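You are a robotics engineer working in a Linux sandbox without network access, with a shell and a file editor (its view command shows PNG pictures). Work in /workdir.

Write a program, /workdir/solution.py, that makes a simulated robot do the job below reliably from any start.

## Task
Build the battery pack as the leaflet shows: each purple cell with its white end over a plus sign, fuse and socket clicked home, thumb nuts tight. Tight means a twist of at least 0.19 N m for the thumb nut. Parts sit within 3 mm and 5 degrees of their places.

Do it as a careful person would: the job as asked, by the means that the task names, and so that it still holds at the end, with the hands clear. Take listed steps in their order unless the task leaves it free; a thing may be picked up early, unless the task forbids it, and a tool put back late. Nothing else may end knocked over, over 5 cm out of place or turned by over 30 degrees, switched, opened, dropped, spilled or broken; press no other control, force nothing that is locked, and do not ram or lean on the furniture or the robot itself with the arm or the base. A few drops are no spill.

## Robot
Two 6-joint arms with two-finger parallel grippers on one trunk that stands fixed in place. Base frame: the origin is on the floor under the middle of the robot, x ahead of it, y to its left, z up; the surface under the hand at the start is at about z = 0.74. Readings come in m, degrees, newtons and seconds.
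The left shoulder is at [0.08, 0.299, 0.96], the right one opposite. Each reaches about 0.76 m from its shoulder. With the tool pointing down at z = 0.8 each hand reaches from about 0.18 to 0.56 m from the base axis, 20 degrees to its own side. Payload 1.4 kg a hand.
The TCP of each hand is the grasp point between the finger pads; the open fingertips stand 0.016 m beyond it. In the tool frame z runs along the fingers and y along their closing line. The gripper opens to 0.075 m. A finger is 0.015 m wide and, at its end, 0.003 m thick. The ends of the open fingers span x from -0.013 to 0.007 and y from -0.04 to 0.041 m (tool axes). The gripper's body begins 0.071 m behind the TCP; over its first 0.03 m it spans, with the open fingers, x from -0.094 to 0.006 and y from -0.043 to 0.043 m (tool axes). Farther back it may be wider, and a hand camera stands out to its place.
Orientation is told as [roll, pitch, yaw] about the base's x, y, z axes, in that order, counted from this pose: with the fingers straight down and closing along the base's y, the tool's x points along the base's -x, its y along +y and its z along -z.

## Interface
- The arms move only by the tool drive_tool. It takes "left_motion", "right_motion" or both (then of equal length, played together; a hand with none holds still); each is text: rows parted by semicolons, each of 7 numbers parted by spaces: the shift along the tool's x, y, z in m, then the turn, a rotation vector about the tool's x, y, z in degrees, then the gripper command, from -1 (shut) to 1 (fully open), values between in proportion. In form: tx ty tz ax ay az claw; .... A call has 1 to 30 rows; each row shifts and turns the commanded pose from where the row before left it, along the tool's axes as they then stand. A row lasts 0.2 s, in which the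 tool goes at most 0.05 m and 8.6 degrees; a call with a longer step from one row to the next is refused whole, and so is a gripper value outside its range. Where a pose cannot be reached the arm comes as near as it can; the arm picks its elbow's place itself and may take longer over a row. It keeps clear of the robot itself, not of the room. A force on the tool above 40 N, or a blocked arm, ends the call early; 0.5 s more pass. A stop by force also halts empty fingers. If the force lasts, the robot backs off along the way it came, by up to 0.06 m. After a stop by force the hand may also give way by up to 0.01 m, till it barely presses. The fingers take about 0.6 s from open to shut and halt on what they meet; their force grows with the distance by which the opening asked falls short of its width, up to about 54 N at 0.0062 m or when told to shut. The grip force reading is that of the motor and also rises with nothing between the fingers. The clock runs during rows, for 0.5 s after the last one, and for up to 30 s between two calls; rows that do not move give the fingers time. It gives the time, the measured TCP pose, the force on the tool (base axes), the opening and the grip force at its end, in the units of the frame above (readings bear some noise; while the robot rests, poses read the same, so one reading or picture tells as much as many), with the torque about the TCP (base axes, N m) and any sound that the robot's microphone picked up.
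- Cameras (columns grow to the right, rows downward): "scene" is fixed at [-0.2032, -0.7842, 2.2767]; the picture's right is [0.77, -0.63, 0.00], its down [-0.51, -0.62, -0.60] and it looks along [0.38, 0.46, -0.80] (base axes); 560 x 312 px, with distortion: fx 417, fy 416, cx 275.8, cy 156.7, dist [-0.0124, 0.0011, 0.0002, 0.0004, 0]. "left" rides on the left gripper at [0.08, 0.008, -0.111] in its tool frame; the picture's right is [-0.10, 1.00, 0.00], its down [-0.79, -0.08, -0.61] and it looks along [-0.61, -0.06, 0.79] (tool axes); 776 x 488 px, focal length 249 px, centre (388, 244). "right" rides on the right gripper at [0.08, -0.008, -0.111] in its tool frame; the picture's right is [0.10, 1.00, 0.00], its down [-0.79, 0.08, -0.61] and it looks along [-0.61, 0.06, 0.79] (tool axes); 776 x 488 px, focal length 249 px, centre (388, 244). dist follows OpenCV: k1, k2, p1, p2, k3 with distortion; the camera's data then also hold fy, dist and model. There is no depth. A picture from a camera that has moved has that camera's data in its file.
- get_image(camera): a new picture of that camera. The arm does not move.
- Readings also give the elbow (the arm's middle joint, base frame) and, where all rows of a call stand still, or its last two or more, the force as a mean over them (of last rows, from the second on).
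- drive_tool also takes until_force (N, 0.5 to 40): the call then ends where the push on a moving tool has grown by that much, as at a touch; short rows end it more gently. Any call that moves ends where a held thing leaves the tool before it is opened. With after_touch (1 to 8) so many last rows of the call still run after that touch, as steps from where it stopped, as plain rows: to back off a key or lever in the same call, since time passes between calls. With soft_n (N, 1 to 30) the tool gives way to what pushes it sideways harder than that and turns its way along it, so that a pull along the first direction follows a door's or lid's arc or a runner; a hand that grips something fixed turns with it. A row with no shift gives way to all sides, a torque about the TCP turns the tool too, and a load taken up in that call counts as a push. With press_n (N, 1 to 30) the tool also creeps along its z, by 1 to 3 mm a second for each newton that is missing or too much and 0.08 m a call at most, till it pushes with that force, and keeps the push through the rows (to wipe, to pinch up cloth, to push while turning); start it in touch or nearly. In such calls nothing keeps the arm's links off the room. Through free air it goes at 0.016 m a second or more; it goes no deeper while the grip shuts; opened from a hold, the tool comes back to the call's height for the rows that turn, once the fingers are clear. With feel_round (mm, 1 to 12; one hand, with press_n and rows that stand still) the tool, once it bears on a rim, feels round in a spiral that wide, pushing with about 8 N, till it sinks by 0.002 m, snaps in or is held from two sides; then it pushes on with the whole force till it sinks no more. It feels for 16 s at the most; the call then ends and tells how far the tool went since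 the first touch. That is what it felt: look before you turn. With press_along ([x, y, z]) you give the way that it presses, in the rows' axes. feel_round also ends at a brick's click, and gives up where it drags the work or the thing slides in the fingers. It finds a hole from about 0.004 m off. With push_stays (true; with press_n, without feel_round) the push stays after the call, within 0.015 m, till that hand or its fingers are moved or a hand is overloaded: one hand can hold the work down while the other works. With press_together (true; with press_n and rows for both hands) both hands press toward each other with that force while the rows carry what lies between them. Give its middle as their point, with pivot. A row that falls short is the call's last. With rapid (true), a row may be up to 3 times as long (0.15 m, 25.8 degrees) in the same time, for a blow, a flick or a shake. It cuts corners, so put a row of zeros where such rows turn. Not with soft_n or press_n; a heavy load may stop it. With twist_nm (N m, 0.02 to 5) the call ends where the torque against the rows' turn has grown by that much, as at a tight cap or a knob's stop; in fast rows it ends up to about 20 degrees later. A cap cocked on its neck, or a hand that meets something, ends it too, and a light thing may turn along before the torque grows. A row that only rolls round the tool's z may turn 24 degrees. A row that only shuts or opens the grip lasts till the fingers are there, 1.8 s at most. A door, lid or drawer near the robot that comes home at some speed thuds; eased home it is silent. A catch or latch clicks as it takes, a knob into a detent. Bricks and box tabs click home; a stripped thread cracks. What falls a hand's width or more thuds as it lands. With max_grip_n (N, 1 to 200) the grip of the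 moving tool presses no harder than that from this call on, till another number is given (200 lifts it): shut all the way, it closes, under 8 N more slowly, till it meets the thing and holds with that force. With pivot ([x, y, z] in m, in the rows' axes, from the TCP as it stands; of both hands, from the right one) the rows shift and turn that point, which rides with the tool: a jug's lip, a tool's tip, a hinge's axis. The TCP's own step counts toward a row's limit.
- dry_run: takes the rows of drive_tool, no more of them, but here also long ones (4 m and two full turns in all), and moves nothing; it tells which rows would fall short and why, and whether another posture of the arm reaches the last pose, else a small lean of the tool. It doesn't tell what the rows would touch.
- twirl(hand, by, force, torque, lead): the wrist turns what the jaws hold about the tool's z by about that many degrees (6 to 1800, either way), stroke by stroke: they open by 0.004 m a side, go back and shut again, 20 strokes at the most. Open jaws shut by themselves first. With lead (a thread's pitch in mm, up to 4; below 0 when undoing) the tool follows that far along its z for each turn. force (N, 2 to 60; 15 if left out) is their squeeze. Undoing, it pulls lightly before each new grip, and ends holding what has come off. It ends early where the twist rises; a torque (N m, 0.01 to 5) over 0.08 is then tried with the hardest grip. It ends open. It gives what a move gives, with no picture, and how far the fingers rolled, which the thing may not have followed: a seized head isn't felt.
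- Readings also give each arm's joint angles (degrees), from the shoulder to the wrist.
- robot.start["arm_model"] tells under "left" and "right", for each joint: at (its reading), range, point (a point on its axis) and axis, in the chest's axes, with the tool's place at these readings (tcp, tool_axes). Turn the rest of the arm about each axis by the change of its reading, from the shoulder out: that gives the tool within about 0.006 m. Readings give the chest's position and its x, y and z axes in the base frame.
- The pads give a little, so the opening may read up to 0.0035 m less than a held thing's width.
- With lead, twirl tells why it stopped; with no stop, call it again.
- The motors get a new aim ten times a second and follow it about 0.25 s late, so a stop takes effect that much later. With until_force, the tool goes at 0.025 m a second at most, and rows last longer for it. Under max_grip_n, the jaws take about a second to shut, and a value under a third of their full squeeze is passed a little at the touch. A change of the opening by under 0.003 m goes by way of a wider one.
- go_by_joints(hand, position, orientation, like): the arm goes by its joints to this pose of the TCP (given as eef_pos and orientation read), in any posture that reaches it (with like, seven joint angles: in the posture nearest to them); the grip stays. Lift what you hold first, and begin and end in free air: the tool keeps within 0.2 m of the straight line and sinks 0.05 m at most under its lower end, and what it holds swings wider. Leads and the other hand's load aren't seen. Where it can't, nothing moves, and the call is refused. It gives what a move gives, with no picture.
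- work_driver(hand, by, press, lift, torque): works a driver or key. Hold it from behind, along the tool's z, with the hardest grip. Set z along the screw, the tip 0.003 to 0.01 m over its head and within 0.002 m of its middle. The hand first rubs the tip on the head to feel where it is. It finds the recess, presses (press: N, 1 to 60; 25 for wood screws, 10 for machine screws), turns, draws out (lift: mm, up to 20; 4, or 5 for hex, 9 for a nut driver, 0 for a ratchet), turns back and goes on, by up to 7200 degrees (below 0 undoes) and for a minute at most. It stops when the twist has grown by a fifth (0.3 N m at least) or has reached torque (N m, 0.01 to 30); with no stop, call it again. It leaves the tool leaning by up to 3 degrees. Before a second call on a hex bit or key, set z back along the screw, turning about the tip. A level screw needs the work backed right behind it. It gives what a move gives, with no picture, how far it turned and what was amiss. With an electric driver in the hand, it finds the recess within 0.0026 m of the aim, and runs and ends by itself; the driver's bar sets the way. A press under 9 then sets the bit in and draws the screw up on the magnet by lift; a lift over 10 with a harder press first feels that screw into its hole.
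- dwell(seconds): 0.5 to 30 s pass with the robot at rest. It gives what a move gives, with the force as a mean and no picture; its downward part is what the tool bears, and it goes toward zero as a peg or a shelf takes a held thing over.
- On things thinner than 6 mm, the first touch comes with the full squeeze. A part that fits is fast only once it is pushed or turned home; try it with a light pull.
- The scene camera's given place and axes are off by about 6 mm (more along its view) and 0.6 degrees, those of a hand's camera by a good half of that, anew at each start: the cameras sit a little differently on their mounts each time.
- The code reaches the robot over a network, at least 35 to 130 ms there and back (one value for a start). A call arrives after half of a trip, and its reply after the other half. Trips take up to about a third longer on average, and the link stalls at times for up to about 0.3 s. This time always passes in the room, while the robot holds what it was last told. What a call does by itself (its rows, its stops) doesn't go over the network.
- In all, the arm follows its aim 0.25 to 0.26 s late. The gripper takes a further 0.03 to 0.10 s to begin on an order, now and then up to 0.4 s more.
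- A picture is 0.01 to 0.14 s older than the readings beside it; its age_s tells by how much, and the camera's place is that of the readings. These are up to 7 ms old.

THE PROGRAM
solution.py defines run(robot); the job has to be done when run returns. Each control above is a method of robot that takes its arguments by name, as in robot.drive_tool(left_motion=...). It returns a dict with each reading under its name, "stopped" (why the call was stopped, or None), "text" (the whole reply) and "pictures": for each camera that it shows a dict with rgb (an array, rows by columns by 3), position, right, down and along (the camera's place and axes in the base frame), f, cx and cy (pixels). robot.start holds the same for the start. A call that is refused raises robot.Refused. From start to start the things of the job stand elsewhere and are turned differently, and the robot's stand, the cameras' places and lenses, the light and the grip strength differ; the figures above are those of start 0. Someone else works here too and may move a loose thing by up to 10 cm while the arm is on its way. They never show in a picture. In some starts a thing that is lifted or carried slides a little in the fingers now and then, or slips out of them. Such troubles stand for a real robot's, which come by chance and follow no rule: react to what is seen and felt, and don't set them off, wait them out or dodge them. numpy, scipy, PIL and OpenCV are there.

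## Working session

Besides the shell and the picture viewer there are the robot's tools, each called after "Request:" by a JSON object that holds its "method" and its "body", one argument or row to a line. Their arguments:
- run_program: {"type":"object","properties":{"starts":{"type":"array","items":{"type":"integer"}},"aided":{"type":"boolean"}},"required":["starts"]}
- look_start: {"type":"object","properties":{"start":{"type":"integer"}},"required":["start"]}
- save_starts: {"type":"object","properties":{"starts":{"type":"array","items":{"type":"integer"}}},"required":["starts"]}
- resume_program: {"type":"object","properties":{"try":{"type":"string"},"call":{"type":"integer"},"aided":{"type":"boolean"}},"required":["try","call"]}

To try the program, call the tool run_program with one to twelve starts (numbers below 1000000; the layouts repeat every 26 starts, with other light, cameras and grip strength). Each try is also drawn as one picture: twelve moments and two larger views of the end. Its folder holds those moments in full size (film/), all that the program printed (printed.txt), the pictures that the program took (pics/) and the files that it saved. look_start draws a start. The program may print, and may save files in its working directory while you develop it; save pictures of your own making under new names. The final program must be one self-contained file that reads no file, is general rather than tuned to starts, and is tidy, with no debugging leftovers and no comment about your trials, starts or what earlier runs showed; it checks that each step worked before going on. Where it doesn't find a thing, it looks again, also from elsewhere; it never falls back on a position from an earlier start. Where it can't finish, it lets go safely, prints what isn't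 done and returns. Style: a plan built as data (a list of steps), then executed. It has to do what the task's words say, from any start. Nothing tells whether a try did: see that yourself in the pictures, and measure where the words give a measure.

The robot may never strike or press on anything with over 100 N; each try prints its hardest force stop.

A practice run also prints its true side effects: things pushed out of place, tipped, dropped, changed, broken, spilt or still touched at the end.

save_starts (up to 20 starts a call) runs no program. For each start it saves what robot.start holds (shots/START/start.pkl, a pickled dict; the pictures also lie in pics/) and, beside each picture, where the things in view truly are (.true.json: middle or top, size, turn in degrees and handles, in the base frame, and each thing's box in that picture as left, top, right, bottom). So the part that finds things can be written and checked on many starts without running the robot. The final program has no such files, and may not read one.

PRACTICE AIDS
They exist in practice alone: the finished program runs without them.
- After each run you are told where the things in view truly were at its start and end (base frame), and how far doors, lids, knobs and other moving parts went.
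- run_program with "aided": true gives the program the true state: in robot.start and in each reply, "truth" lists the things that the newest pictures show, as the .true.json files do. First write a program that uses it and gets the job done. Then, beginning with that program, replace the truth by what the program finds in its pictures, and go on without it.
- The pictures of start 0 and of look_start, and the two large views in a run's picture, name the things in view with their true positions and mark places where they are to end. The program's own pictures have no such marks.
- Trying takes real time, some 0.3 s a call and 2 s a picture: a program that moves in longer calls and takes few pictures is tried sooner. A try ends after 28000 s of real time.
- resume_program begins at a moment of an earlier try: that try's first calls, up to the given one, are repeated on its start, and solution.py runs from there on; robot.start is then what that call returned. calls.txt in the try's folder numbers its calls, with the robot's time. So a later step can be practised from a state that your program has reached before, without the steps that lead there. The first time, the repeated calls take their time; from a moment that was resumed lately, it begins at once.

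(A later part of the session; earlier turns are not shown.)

```bash
cd /workdir/dev; wc -l src/*; cat src/k_handle.py
```

```text
      0 src/__pycache__
    219 src/a_geom.py
     86 src/b_arm.py
    362 src/c_vision.py
    205 src/d_hand.py
    206 src/e_parts.py
    146 src/f_calib.py
    192 src/g_scene.py
    234 src/h_find.py
    144 src/i_survey.py
    421 src/j_plan.py
    574 src/k_handle.py
    249 src/l_job.py
   3038 total
from j_plan import *  # dev

# ---------------------------------------------------------------- taking and leaving things

# Where a thing is in the tool's frame, when it is looked at from near by or from high up.
CLOSE_SPOTS = ((60, 0, 10), (50, 0, 50), (30, 0, 100), (0, 0, 170))
HIGH_SPOTS = ((40, 0, 140), (20, 0, 200), (-20, 0, 280))
FAINT_SCORE, FAIR_SCORE = 0.4, 0.5
# The share of its contrast that the housing keeps when it is seen through the lid.
VEIL = 0.3
RUN_UP = 16.0
DRAG = 40.0
GUARD_N = 22.0
PINCH_N = 14.0
DEPTH_DOUBT = 4.0
PITCH = 1.0
STROKE_GAP, STROKE_STEP = 44.0, 5
TURNING_N = 26.0
# The reading at which a nut counts as tight: 0.19 N m, the joints' friction, and a margin.
TIGHT_NM = 0.36


class Load:
    """A thing in a hand. `grasp` is the tool's pose in the thing's frame."""

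    def __init__(self, arm, thing, grasp, width):
        self.arm, self.thing, self.grasp, self.taken, self.width = arm, thing, grasp, grasp, width
        self.known = stiffness(np.array([2, 2, 1.3]), 1, arm.tool[:3, :3].T) + stiffness(np.array([50, 0.4, 50]), 50)

    @property
    def pose(self):
        return self.arm.tool @ inv(self.grasp)

    @property
    def corners(self):
        """The corners of the thing's bounding box, in the tool's frame."""
        return apply(inv(self.grasp), grid(*self.thing.kind.body.bounds.T))

    @property
    def points(self):
        skin = apply(inv(self.grasp), self.thing.kind.skin[:, :3])
        return np.vstack([np.c_[skin, np.zeros(len(skin))], hand_points(self.width)])

    @property
    def grasps(self):
        return Grasps(self.grasp[None], np.array([self.width]), np.zeros(1))

    @property
    def held(self):
        return max(self.width - 6, 0.8) < self.arm.gap < self.width + 1.8

    def check(self):
        if not self.held:
            raise Trouble("the %s is not in the fingers" % self.thing.kind.name)

    def measure(self, view, others):
        """Updates the grasp from a picture. The thing can slide and turn only between the pads.

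        One picture tells little of depth and of that turn, so it needs a much better fit to be believed in these."""
        tool, shape = view.camera @ inv(self.arm.mount), self.thing.kind.shape
        tip, axes = shift(z=TIP - 4), np.kron(np.eye(2), tool[:3, :3])

        def about_tip(information, at):
            return moved_to(axes @ information @ axes.T, (tool @ tip)[:3, 3], at[:3, 3])

        def attempt(degrees, doubt, slide):
            at = tool @ tip @ turn(Y, degrees) @ inv(tip) @ inv(self.grasp)
            pads = stiffness(np.array([4, 0.4, 4]), np.array([0.7, doubt, 0.7]))
            fit = Fit([view], shape, at, about_tip(pads, at), others, (6, 3.5, 2, 1.5), 400, slide, shaded=True)
            fit.score, change = quality(fit), difference(inv(tool) @ fit.pose, inv(self.grasp))
            fit.merit = fit.score - 0.1 * (doubt > 2) - 0.2 * abs(change[4]) - 0.005 * np.linalg.norm(change[:3])
            return fit

        fits = [attempt(0, 1, 0), attempt(0, 1, 9), attempt(0, 8, 0)]
        if max(fit.score for fit in fits) < 0.75 * self.arm.sharpness:
            fits += [attempt(degrees, 8, 12) for degrees in (-12, 12, -28, 28)]
        best = max(fits, key=lambda fit: fit.merit)
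        before = self.grasp  # dev
        if best.score > 0.35:
            known = self.known if best in fits[:2] else stiffness(np.array([3, 0.4, 3]), np.array([0.7, 25, 0.7]))
            at, sight = tool @ inv(self.taken), np.r_[unit(best.pose[:3, 3] - view.camera[:3, 3]), 0, 0, 0]
            seen = np.linalg.inv(np.linalg.inv(best.information + stiffness(30, 30)) + DEPTH_DOUBT ** 2 * np.outer(sight, sight))
            self.grasp = inv(nudged(at, np.linalg.solve(seen + about_tip(known, at), seen @ difference(best.pose, at)))) @ tool
            self.taken = self.taken if best in fits[:2] else self.grasp
        log("    held", np.round([f.score for f in fits], 2).tolist(), fits.index(best), best.count, *[difference(p, inv(before)) * [1, 1, 1, 57, 57, 57] for p in (inv(tool) @ best.pose, inv(self.grasp))], "gap", self.arm.gap)  # dev
        return best


class Searcher(Lookout):
    """Looks closely at things, and for those that aren't where they were."""

    def __init__(self, robot):
        super().__init__(robot)
        self.load, self.placed, self.searches = None, [], 0

    def sight_housing(self, arm):
        """A picture, placed by what it shows of the housing. Notes the arm's error as it now stands.

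        Through the lid, the parts that are in the housing show better than the housing itself."""
        def fit_from(offset, shape, others, doubt, reaches):
            guess = shift(*offset) @ arm.error @ self.housing.pose
            prior = moved_to(stiffness(*doubt), arm.tool[:3, 3], guess[:3, 3])
            return Fit([view], shape, guess, prior, others + held, reaches, 700 if shape is HOUSING else 900)

        view, thing = arm.look(), self.load and self.load.thing
        held, fits = [(thing.kind.shape, self.load.pose)] if thing else [], []
        if thing and thing.kind is LID:
            view.contrast = VEIL
            inside = [solid.moved(inv(self.housing.pose) @ part.pose) for part in self.placed for solid in part.kind.shape.solids]
            fits.append(fit_from((0, 0), Shape(HOUSING.solids + inside), [], (2.5, 0.5), (5, 3, 2, 1.5)))
        else:
            others = [(shape, arm.error @ at) for shape, at in self.scene.around(self.housing.place, 180, [self.housing, thing])]
            for offset in ((0, 0), (4, 0), (-4, 0), (0, 5), (0, -5)):
                fits.append(fit_from(offset, HOUSING, others, (3, 0.6), (7, 4, 2.5, 1.5)))
                if fits[-1].share > 0.6 * arm.sharpness:
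                    break
        fit = max(fits, key=lambda fit: fit.share)
        if fit.support > 60 and fit.share > 0.4 * arm.sharpness:
            arm.error = fit.pose @ inv(self.housing.pose)
        log("    housing", fit.share, fit.count, len(fits), "err", difference(arm.error @ arm.tool, arm.tool) * [1, 1, 1, 57, 57, 57])  # dev
        view.fit = fit; fit.pose = inv(arm.error) @ fit.pose  # dev
        view.camera, view.contrast = inv(arm.error) @ view.camera, 1.0
        return view

    def views_of(self, place, count, spots):
        """Pictures of a place from different sides, by the arm that is best placed."""
        offers = []
        for arm in self.arms:
            joints, cameras = self.scene.viewpoints(arm, place, spots)
            if len(joints):
                ways = cameras[:, :3, 3] - place
                costs = np.log(np.linalg.norm(ways, axis=1)) + 2.5 * np.maximum(0.72 - unit(ways)[:, 2], 0)
                offers.append((np.sort(costs)[:25].mean() - 0.02 * np.log(len(costs)) - 0.05 * (arm is self.working),
                               arm, joints, unit(ways), costs))
        if not offers:
            return []
        _, arm, joints, ways, costs = min(offers, key=lambda offer: offer[0])
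        views = []
        for _ in range(2 * count):
            i = (costs + np.abs(joints - arm.joints).max(1) / 500).argmin()
            costs = costs + 0.8 * np.exp(-np.sum((ways - ways[i]) ** 2, 1) / 0.35)
            with contextlib.suppress(Blocked):
                self.go(arm, joints[i])
                arm.error = np.eye(4)
                views.append(self.sight_housing(arm) if self.over_housing(place) else arm.look())
            if len(views) == count:
                break
        return views

    def over_housing(self, place):
        return self.housing.distance([[*place[:2], JIG_LIFT]])[0] < 0

    def match(self, thing, views, area, hints=()):
        """Takes for the thing's pose the one that fits the views best: a hint, or one anywhere in the area.

        If none fits and there is no hint, takes the one that would account for most of what is left over."""
        def options():
            yield from (Thing(thing.kind, at) for at in hints)
            level = guesses(scene, Overhead(views, *area), thing.kind, 1)
            yield from level[:2]
            leads.extend(itertools.islice(hunt(scene, views, thing.kind, *area), 5))
            yield from leads + level[2:]

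        scene, leads = copy.copy(self.scene), []
        scene.things = [other for other in scene.things if other is not thing]
        fits = [other for other in rate(scene, views, options(), 1, 10) if not clash(other, scene.things)] if views else []
        best = max(fits, key=lambda other: other.score, default=Thing(thing.kind, thing.pose))
        log("  match", thing.kind.name, thing.score, "->", np.round([f.score for f in fits], 2).tolist(), difference(best.pose, thing.pose) * [1, 1, 1, 57, 57, 57])  # dev
        [show("match %.2f" % best.score, v, best.place, 20 + 0.5 * thing.kind.size.max(), [(Edges(v, thing.kind.shape, best.pose, scene.around(best.place, 100), 300), best.pose)]) for v in best_views(views, best.place, 3)]  # dev
        if best.score > FAINT_SCORE:
            thing.pose = best.pose
        elif leads and not hints:
            thing.pose = leads[0].pose
        thing.score = best.score
        return best.score

    def close_views(self, thing):
        return self.views_of(thing.place, 3, np.add(CLOSE_SPOTS, np.multiply((-35, 0, 50), thing.kind.size.max() > 100)))

    def look_closely(self, thing, views=None):
        """Looks at a thing's place from near by. Gives how well the thing is seen there."""
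        reach = 35 + thing.kind.size.max() / 2
        return self.match(thing, views or self.close_views(thing), (thing.place - reach, thing.place + reach), [thing.pose])

    def search(self, thing):
        """Looks for a thing round its last place, then over the whole bench; each time also closely, where it seems to be."""
        if thing in self.scene.things:
            self.match(thing, self.views_of(thing.place * [1, 1, 0], 5, HIGH_SPOTS), (thing.place - 220, thing.place + 220))
            if self.look_closely(thing) > FAIR_SCORE:
                return
            self.scene.things.remove(thing)
        self.searches += 1
        views = [view for arm in sorted(self.arms, key=lambda arm: arm is not self.working) for view in self.sweep(
            arm, NEAR_ROWS + FAR_ROWS, 70 * np.sin(2 * self.searches))]
        enough = FAINT_SCORE if self.match(thing, views, self.area) > FAINT_SCORE else FAIR_SCORE
        self.scene.things.append(thing)
        if self.look_closely(thing) < enough:
            self.scene.things.remove(thing)
            raise Trouble("the %s is not to be found" % thing.kind.name)

    def make_sure(self, thing):
        """Finds out just how a thing lies, wherever it is."""
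        before, score = thing.pose, thing.score > FAINT_SCORE and self.look_closely(thing)
        if score < (FAINT_SCORE if max(spread(before, thing.pose, thing.kind.body.corners)) < 7 else FAIR_SCORE):
            self.search(thing)
        thing.sure = True


class Handler(Searcher):
    """Takes things, leaves them, presses and screws them."""

    def hover(self, arm, tool, opening=None):
        """Comes down to a tool pose from wherever the arm is: with its load, or with its fingers that wide."""
        above = self.scene.raised(arm, arm.model.clip(arm.joints_for(tool)), tool[2, 3] + RUN_UP)
        if self.load:
            self.go(arm, above, 0, self.load.points, [self.load.thing])
        else:
            self.go(arm, above, opening)
        arm.error = np.eye(4)
        if not arm.glide(tool):
            raise Trouble("the hand met something: %s" % arm.stopped)
        arm.learn_lag(0.8)

    @staticmethod
    def settle(arm, tool, points, within, up=Z):
        """Comes to a tool pose exactly. The joints stick, so each try comes down anew and mends the last one's miss."""
        for _ in range(2):
            if not (arm.glide(shift(*RUN_UP * up) @ tool, 12) and arm.glide(tool, until_force=GUARD_N)):
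                raise Trouble("the hand met something: %s" % arm.stopped)
            arm.learn_lag(0.7)
            sideways, height = spread(arm.tool, tool, points)
            log("    settle", sideways, height)  # dev
            if sideways < within and height < 2.5 * within:
                break

    @staticmethod
    def back_off(arm, height=HOVER):
        arm.glide(shift(*height * away(arm.meant)) @ arm.meant)

    # ------------------------------------------------------------ taking

    def take(self, move):
        arm, thing, kind = move.arm, move.thing, move.thing.kind
        tool = thing.pose @ move.turned @ move.grasp
        thing.tried.append(tool)
        tips = grid((-5, 5), (-move.opening / 2, move.opening / 2), TIP)
        self.hover(arm, shift(*HOVER * away(tool)) @ tool, move.opening)
        view, thing.sure = arm.look(), False
        fit = locate(self.scene, thing, [view], 4, 4, False, 1.0, 0.4)
        change = difference(fit.pose, thing.pose)
        log("    hover", fit.score, fit.share, fit.count, change * [1, 1, 1, 57, 57, 57])  # dev
        show("hover %.2f" % fit.score, view, tool[:3, 3] + 12 * tool[:3, 2], 15 + 0.4 * kind.size.max(), [(fit.edges[0], fit.own[0])])  # dev
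        faint = fit.score < FAINT_SCORE and fit.share < 0.55 * arm.sharpness * 0.7 ** min(thing.failures, 2)
        if faint or np.linalg.norm(change[:3]) > 10:
            thing.score = fit.score
            raise Trouble("the %s is not where it was" % kind.name)
        tool = same_way_round(kind, fit.pose, thing.pose) @ move.turned @ move.grasp
        self.settle(arm, shift(*14 * away(tool)) @ tool, tips, 0.25 * (move.opening - move.width) / 2, away(tool))
        arm.glide(tool, until_force=GUARD_N)
        log("    down", difference(arm.tool, tool) * [1, 1, 1, 57, 57, 57], arm.force)  # dev
        if arm.tool[2, 3] - tool[2, 3] > 4:
            self.back_off(arm)
            raise Trouble("the fingers don't get round the %s" % kind.name)
        miss = (inv(tool) @ arm.tool)[:3, 3]
        if move.askew and kind in PLATES:
            arm.grip(0, max_grip_n=PINCH_N)
            log("    pinch", arm.gap)  # dev
            arm.glide(shift(z=14) @ tool, 5, until_force=GUARD_N)
            log("    pinch", arm.gap, arm.force)  # dev
        arm.grip(0, max_grip_n=200)
        log("    gap", arm.gap, "of", move.width)  # dev
        if not move.askew and arm.gap > move.width + 0.8:
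            arm.grip(move.opening)
            arm.glide(shift(z=2.5) @ arm.meant)
            miss = (inv(tool) @ arm.tool)[:3, 3] / 2
            arm.grip(0)
            log("    again gap", arm.gap, "of", move.width, miss)  # dev
        self.load = Load(arm, thing, shift(*move.grasp[:3, [0, 2]] @ miss[[0, 2]]) @ move.grasp, move.width)
< truncated lines 294-336 >
...p.full(len(kind.twins), 8 if was_easy else 25)]
        if planned is not None:
            poses, costs = np.r_[poses, [planned]], np.r_[costs, -6 - 12 * self.over_housing(planned[:3, 3])]
        at = choose()
        for _ in range(2):
            self.hover(arm, shift(z=HOVER) @ at @ load.grasp)
            load.check()
            view = arm.look()
            fit = load.measure(view, self.scene.behind(load.thing, at[:3, 3], 100))
            show("spare %.2f" % fit.score, view, load.pose[:3, 3], 20 + 0.5 * kind.size.max(), [(fit.edges[0], fit.pose)])  # dev
            if max(spread(load.pose, shift(z=HOVER) @ at, kind.body.corners)) < 10:
                break
            at = choose()
        arm.glide(shift(z=-0.5) @ at @ load.grasp, 6, until_force=GUARD_N)
        self.let_go(min(load.width + 9, FULL_GAP))
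        load.thing.pose = squared_up(kind, at)
        load.thing.sure = lies_level(load.thing)

    def measure_load(self, seat):
        """Looks at the load and the housing together. Gives the load's pose in the scene."""
        load, arm = self.load, self.load.arm
        load.check()
        view = self.sight_housing(arm)
        fit = load.measure(view, self.scene.behind(load.thing, seat.place, 60 + seat.kind.size.max() / 2))
        show("load %.2f h%.2f" % (fit.score, view.fit.share), view, apply(inv(arm.error) @ arm.tool, (0, 0, 20)), 35 + 0.25 * seat.kind.size.max(), [(fit.edges[0], fit.pose), (view.fit.edges[0], view.fit.pose)])  # dev
        HOOKS["meas"](self, seat, fit, view)  # dev
        return inv(arm.error) @ load.pose

    def choose_way(self, seat, release):
        """The way in that suits the hand best, and has failed least."""
        load, costs = self.load, []
        for way in seat.ways:
            tools = seat.stops(release, way)[:-1] @ load.grasp
            room = self.scene.clearance(tools, hand_points(load.width), [load.thing]).min()
            costs.append(effort(self.scene, load.arm, tools).max() / 2 + 2 * max(1 - room, 0))
        costs[-1] = min(costs[-1], 10)
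        log("    ways", np.round(costs, 1).tolist(), len(seat.failed))  # dev
        return seat.ways[np.argmin(np.add(costs, [seat.handicap(way) for way in seat.ways]))]

    def line_up(self, seat):
        """Brings the load to the start of a way in. Gives the way, the pose to let go in, and how far to open there."""
        def target():
            return Target(self.scene, [arm], load.grasps, seat, [load.thing], 0.7)

        load, arm = self.load, self.load.arm
        release, opening = self.choose_release(target())
        way = self.choose_way(seat, release)
        within = 2.4 if len(way) > 2 else 1.0 + seat.kind.size.max() / 300
        self.hover(arm, seat.stops(release, way)[0] @ load.grasp)
        for attempt in range(4):
            now = self.measure_load(seat)
            apart = np.linalg.norm(difference(seat.options()[0], release) * [1, 1, 0, 30, 30, 30], axis=1)
            release, opening = self.choose_release(target(), np.minimum(apart, 1) + apart / 10)
            first = seat.stops(release, way)[0]
            miss = spread(now, first, seat.kind.body.corners)
            log("  line-up", miss[0], miss[1], "release", difference(release, seat.home(release)) * [1, 1, 1, 57, 57, 57], opening)  # dev
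            if miss[0] < within * (1 + attempt / 3) and miss[1] < 4 or attempt == 3:
                return way, release, opening
            if miss[0] > 15:
                self.hover(arm, first @ load.grasp)
            else:
                self.settle(arm, arm.error @ first @ load.grasp, load.corners, within)

    def wiggle(self, reach, degrees, depth=4.0):
        """Bears down lightly on what the load has met, and moves it round in widening loops."""
        load, arm = self.load, self.load.arm
        tool, middle = arm.meant, load.pose[:3, 3]
        tool[2, 3] = arm.tool[2, 3] - depth
        k = np.arange(56)
        size = np.minimum(1, np.minimum((k + 4) / 40, (55 - k) / 6))
        tools = [shift(*middle + reach * s * np.array([np.cos(a), np.sin(a), 0])) @ turn(Z, degrees * s * np.sin(0.43 * a))
                 @ shift(*-middle) @ tool for s, a in zip(size, k * np.pi / 4)]
        arm.glide(tool)
        arm.play(arm.model.clip(arm.joints_for(np.array(tools))))
        log("    wiggle", arm.tool[2, 3] - tool[2, 3] - depth, arm.force)  # dev

    def lower(self, at, step=11.0, give=4.0):
        """Lowers the load toward a pose in steps, but stops once it is held up. Gives by how much the hand stays above."""
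        arm = self.load.arm
        tool = arm.error @ at @ self.load.grasp
        drop = arm.meant[2, 3] - tool[2, 3]
        for rest in np.linspace(drop, 0, int(max(drop, 0) / step) + 2)[1:]:
            free = arm.glide(shift(z=rest) @ tool, 5, until_force=GUARD_N)
            log("    down", rest, difference(arm.tool, shift(z=rest) @ tool) * [1, 1, 1, 57, 57, 57], arm.force)  # dev
            if not free or arm.tool[2, 3] > tool[2, 3] + rest + give:
                break
        self.load.check()
        return arm.tool[2, 3] - tool[2, 3]

    def is_in(self, seat, release):
        """Whether a picture shows the load past all that could hold it up, or as low as it should be let go."""
        now, corners = self.measure_load(seat), seat.kind.body.corners
        rise, drop = ((apply(at, corners) - apply(seat.home(at), corners))[:, 2] for at in (now, release))
        log("  inserted", rise.max(), drop.max(), difference(now, release) * [1, 1, 1, 57, 57, 57])  # dev
        aside = spread(now, same_way_round(seat.kind, release, now), corners)[0]
        return (rise < np.maximum(seat.throat, drop.clip(0) + seat.jam - 1) + seat.lenience).all() and aside < 5 + seat.kind.size.max() / 70

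    def work_in(self, seat, stops, release):
        """Takes the lined-up load down its way, and wiggles it where it is held up. Tells whether it got in."""
        reaches = list(seat.wiggles)
        for left, stop in zip(range(len(stops))[::-1], stops):
            while self.lower(stop) > (6.5 if left else seat.jam) + seat.lenience or not (left or self.is_in(seat, release)):
                if not reaches:
                    return False
                reach = reaches.pop(0)
                self.wiggle(reach, min(reach * 90 / seat.kind.size.max(), 4))
        return True

    def feel_in(self, seat, stops, release):
        """Lets the lined-up load find its way in by touch, and pushes it home. Tells whether it got there."""
        arm, clicks = self.load.arm, self.load.arm.clicks
        self.lower(stops[-1], 4.0, 2.2)
        arm.bear_down(seat.push, feel_round=min(4 + 2 * len(seat.failed), 9))
        log("    felt", arm.clicks - clicks, arm.force)  # dev
        return self.is_in(seat, release) and not seat.snaps or seat.snaps and arm.clicks > clicks

    def insert(self, seat):
        """Brings the load into its seat and lets it go.

        The camera tells least along its line of sight, so a straight way that has failed is tried to either side on that."""
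        arm = self.load.arm
        for _ in range(4 if seat.push else 3):
            way, release, opening = self.line_up(seat)
            stops = seat.stops(release, way)
            if way is seat.ways[-1]:
                sight = unit(((arm.tool @ arm.mount)[:3, 3] - self.load.pose[:3, 3]) * [1, 1, 0])
                stops = shift(*sight * (0, 0, 2.5, -2.5)[seat.failed.count(way) % 4]) @ stops
                self.settle(arm, arm.error @ stops[0] @ self.load.grasp, self.load.corners, 0.7 + seat.kind.size.max() / 300)
            if (self.feel_in if seat.push else self.work_in)(seat, stops[1:], release):
                shove = -seat.righting * release[:3, 2] @ seat.axes[:, 0]
                return self.let_go(opening, seat.axes @ (shove, 0, 0.35 * shove) if shove > 1 else None)
            seat.failed.append(way)
            self.back_off(arm, seat.entry)
        raise Trouble("the %s does not go in" % seat.name)

    # ------------------------------------------------------------ pressing and screwing

    def lay_fingers_on(self, thing, spot, doubt=0.0):
        """Lays the shut fingertips on a thing's top above a spot in it, or `doubt` higher. Gives the arm, and its pose on the top."""
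        eye, tips = inv(thing.pose) @ shift(*spot + 100 * Z), fingertip_grasps()
        top = shift(*spot + Z * (100 - min(thing.kind.body.cast(eye[:3, 3], -eye[None, :3, 2])[0][0], 100)))
        cost, a, g = best_grasp(Station(self.scene, self.arms, tips, [top], [0], (0.1,), [thing], leeway=1.0))
        if cost == np.inf:
            raise Trouble("no finger gets at the %s" % thing.kind.name)
        arm, tool = self.arms[a], top @ tips.tools[g]
        log("  touch", arm.side, cost, arm.joints_for(tool).round())  # dev
        self.hover(arm, shift(z=doubt + 20) @ tool, 0)
        if self.over_housing(spot) and not doubt:
            self.sight_housing(arm)
            self.settle(arm, shift(z=8) @ arm.error @ tool, [TIP * Z], 1.0)
        arm.glide(shift(z=doubt) @ arm.error @ tool, 4, until_force=GUARD_N)
        return arm, arm.error @ tool

    def press(self, thing, force):
        """Presses a part down: in its middle, or toward its higher end."""
        size = thing.kind.size
        spots = apply(thing.pose, np.outer((0, -0.27, 0.27), size * (size > 50) * (size == size.max())))
        arm, tool = self.lay_fingers_on(thing, spots[(spots[:, 2] + (1, 0, 0)).argmax()])
        arm.bear_down(force)
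        log("  pressed", difference(arm.tool, tool)[:3], arm.force)  # dev
        self.back_off(arm)

    def press_end(self, lid, spot):
        """Presses an end of the lid down, and rubs it to and fro if it stays high. Tells whether the fingers feel it down."""
        arm, tool = self.lay_fingers_on(lid, apply(lid.pose, spot), 16)
        angles = np.linspace(0, 2 * np.pi, 30)
        loop = np.c_[np.sin(angles), 0.4 * np.sin(3 * angles), 0 * angles] @ lid.pose[:3, :3].T
        for force, reach in ((8, 0), (12, 7), (12, 11)):
            arm.bear_down(force, reach * loop[:30 if reach else 10])
            log("  end", reach, difference(arm.tool, tool)[:3], arm.force)  # dev
            rise = arm.tool[2, 3] - tool[2, 3]
            if rise < 4.5:
                break
        self.back_off(arm)
        return abs(rise) < 4.5

    def draw_in(self, thing):
        """Drags a thing that can't be taken to where there is room, best toward the robot, under the fingertips."""
        inward = unit(min((arm.model.foot - thing.place for arm in self.arms), key=np.linalg.norm) * [1, 1, 0])
        slides = turn(Z, np.arange(-150, 181, 30))[:, :3, :3] @ inward * DRAG
        rooms = self.scene.clearance([shift(*slide + 4 * Z) @ thing.pose for slide in slides], thing.kind.skin, [thing], 2)
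        slide = slides[(rooms + slides @ inward / DRAG).argmax()]
        arm, tool = self.lay_fingers_on(thing, thing.place + 2 * unit(slide))
        arm.bear_down(3, np.outer(np.linspace(-0.4, 1, 30).clip(0), slide))
        log("  dragged", rooms, difference(arm.tool, tool)[:3], arm.force)  # dev
        self.back_off(arm)
        thing.pose, thing.sure = shift(*slide / 2) @ thing.pose, False

    def best_stroke(self, nut):
        """The arm and the tool poses for the longest easy clockwise stroke round a nut."""
        offers = []
        for arm, forward in itertools.product(self.arms, range(0, 56, 5)):
            yaws = heading(nut.place - arm.model.foot) + np.arange(120, -121, -STROKE_STEP)
            tools = np.array([tool_pose(nut.place + 2.6 * Z, yaw, forward) @ shift(z=3.5 - TIP) for yaw in yaws])
            joints = arm.joints_for(tools)
            easy = (arm.model.slack(joints) > 6) & (arm.model.slack(arm.joints_for(shift(z=LIFT) @ tools)) > 0)
            easy[easy] = self.scene.clearance(shift(z=-4) @ tools[easy], hand_points(STROKE_GAP), [nut]) > 2
            for good, run in itertools.groupby(range(len(yaws)), easy.__getitem__):
                run = list(run)
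                if good and len(run) > 6:
                    strain = np.maximum(35 - joints[run, 2].min(), 0)
                    offers.append((STROKE_STEP * len(run) - 0.5 * forward - 2 * strain, arm, tools[run]))
        if not offers:
            raise Trouble("no hand can turn the nut")
        return max(offers, key=lambda offer: offer[0])[1:]

    @staticmethod
    def twist(arm, place):
        """The torque with which a nut at that place resists the hand."""
        return arm.moment[2] + np.cross(arm.tool[:3, 3] - place, arm.force)[2] / 1000

    def screw_down(self, nut, thread):
        """Runs a nut down stroke by stroke. Once it stops, it is drawn tight in small steps; gives the torque."""
        arm, tools = self.best_stroke(nut)
        self.hover(arm, shift(z=HOVER) @ tools[0], STROKE_GAP)
        fit = locate(self.scene, nut, [self.sight_housing(arm)], 1.5, 2, False, 1.0, 0.4)
        place = apply(arm.error, fit.pose[:3, 3] if fit.score > FAIR_SCORE else nut.place)
        log("  stroke", arm.side, len(tools), np.degrees(np.arccos(-tools[0, 2, 2])), fit.score, fit.pose[:3, 3] - nut.place)  # dev
        tools, turned, tightenings, torque = shift(*place - nut.place) @ tools, 0.0, 0, 0.0
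        self.settle(arm, shift(z=12) @ tools[0], [TIP * Z], 1.5)
        arm.glide(tools[0], until_force=GUARD_N)
        while turned < 360 * (thread / PITCH + 4) and tightenings < 4:
            stroke = shift(z=-min(turned / 360 * PITCH, thread)) @ tools
            joints = arm.joints_for(stroke)
            arm.grip(0, max_grip_n=TURNING_N + 8 * max(tightenings - 1, 0))
            if not 21 < arm.gap < 28:
                break
            if tightenings:
                torque = 0.0
                for step in joints[1:9]:
                    arm.follow(step, 15)
                    torque = max(torque, self.twist(arm, place))
                    log("    twist", self.twist(arm, place))  # dev
                    if torque > TIGHT_NM:
                        break
            else:
                arm.follow(joints, 40, twist_nm=0.15)
            snug = arm.stopped or self.twist(arm, place) > 0.2 or torque > 0.2
            reached = np.linalg.norm(joints - arm.joints, axis=1).argmin()
            turned, tightenings = turned + STROKE_STEP * reached, tightenings + 1 if snug else 0
            log("    turned", turned, arm.gap, self.twist(arm, place), difference(arm.tool, stroke[reached])[:3], arm.force)  # dev
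            arm.grip(STROKE_GAP)
            if torque > TIGHT_NM:
                break
            if arm.astray:
                arm.get_bearings()
            arm.follow(joints[reached::-1], 40)
            arm.learn_lag(0.7)
            if np.linalg.norm(arm.tool[:3, 3] - stroke[0, :3, 3]) > 3:
                arm.follow(joints[0])
        arm.grip(STROKE_GAP, max_grip_n=200)
        self.back_off(arm)
        nut.pose = shift(z=-min(turned / 360 * PITCH, thread)) @ nut.pose
        return torquewc: src/__pycache__: Is a directory
```

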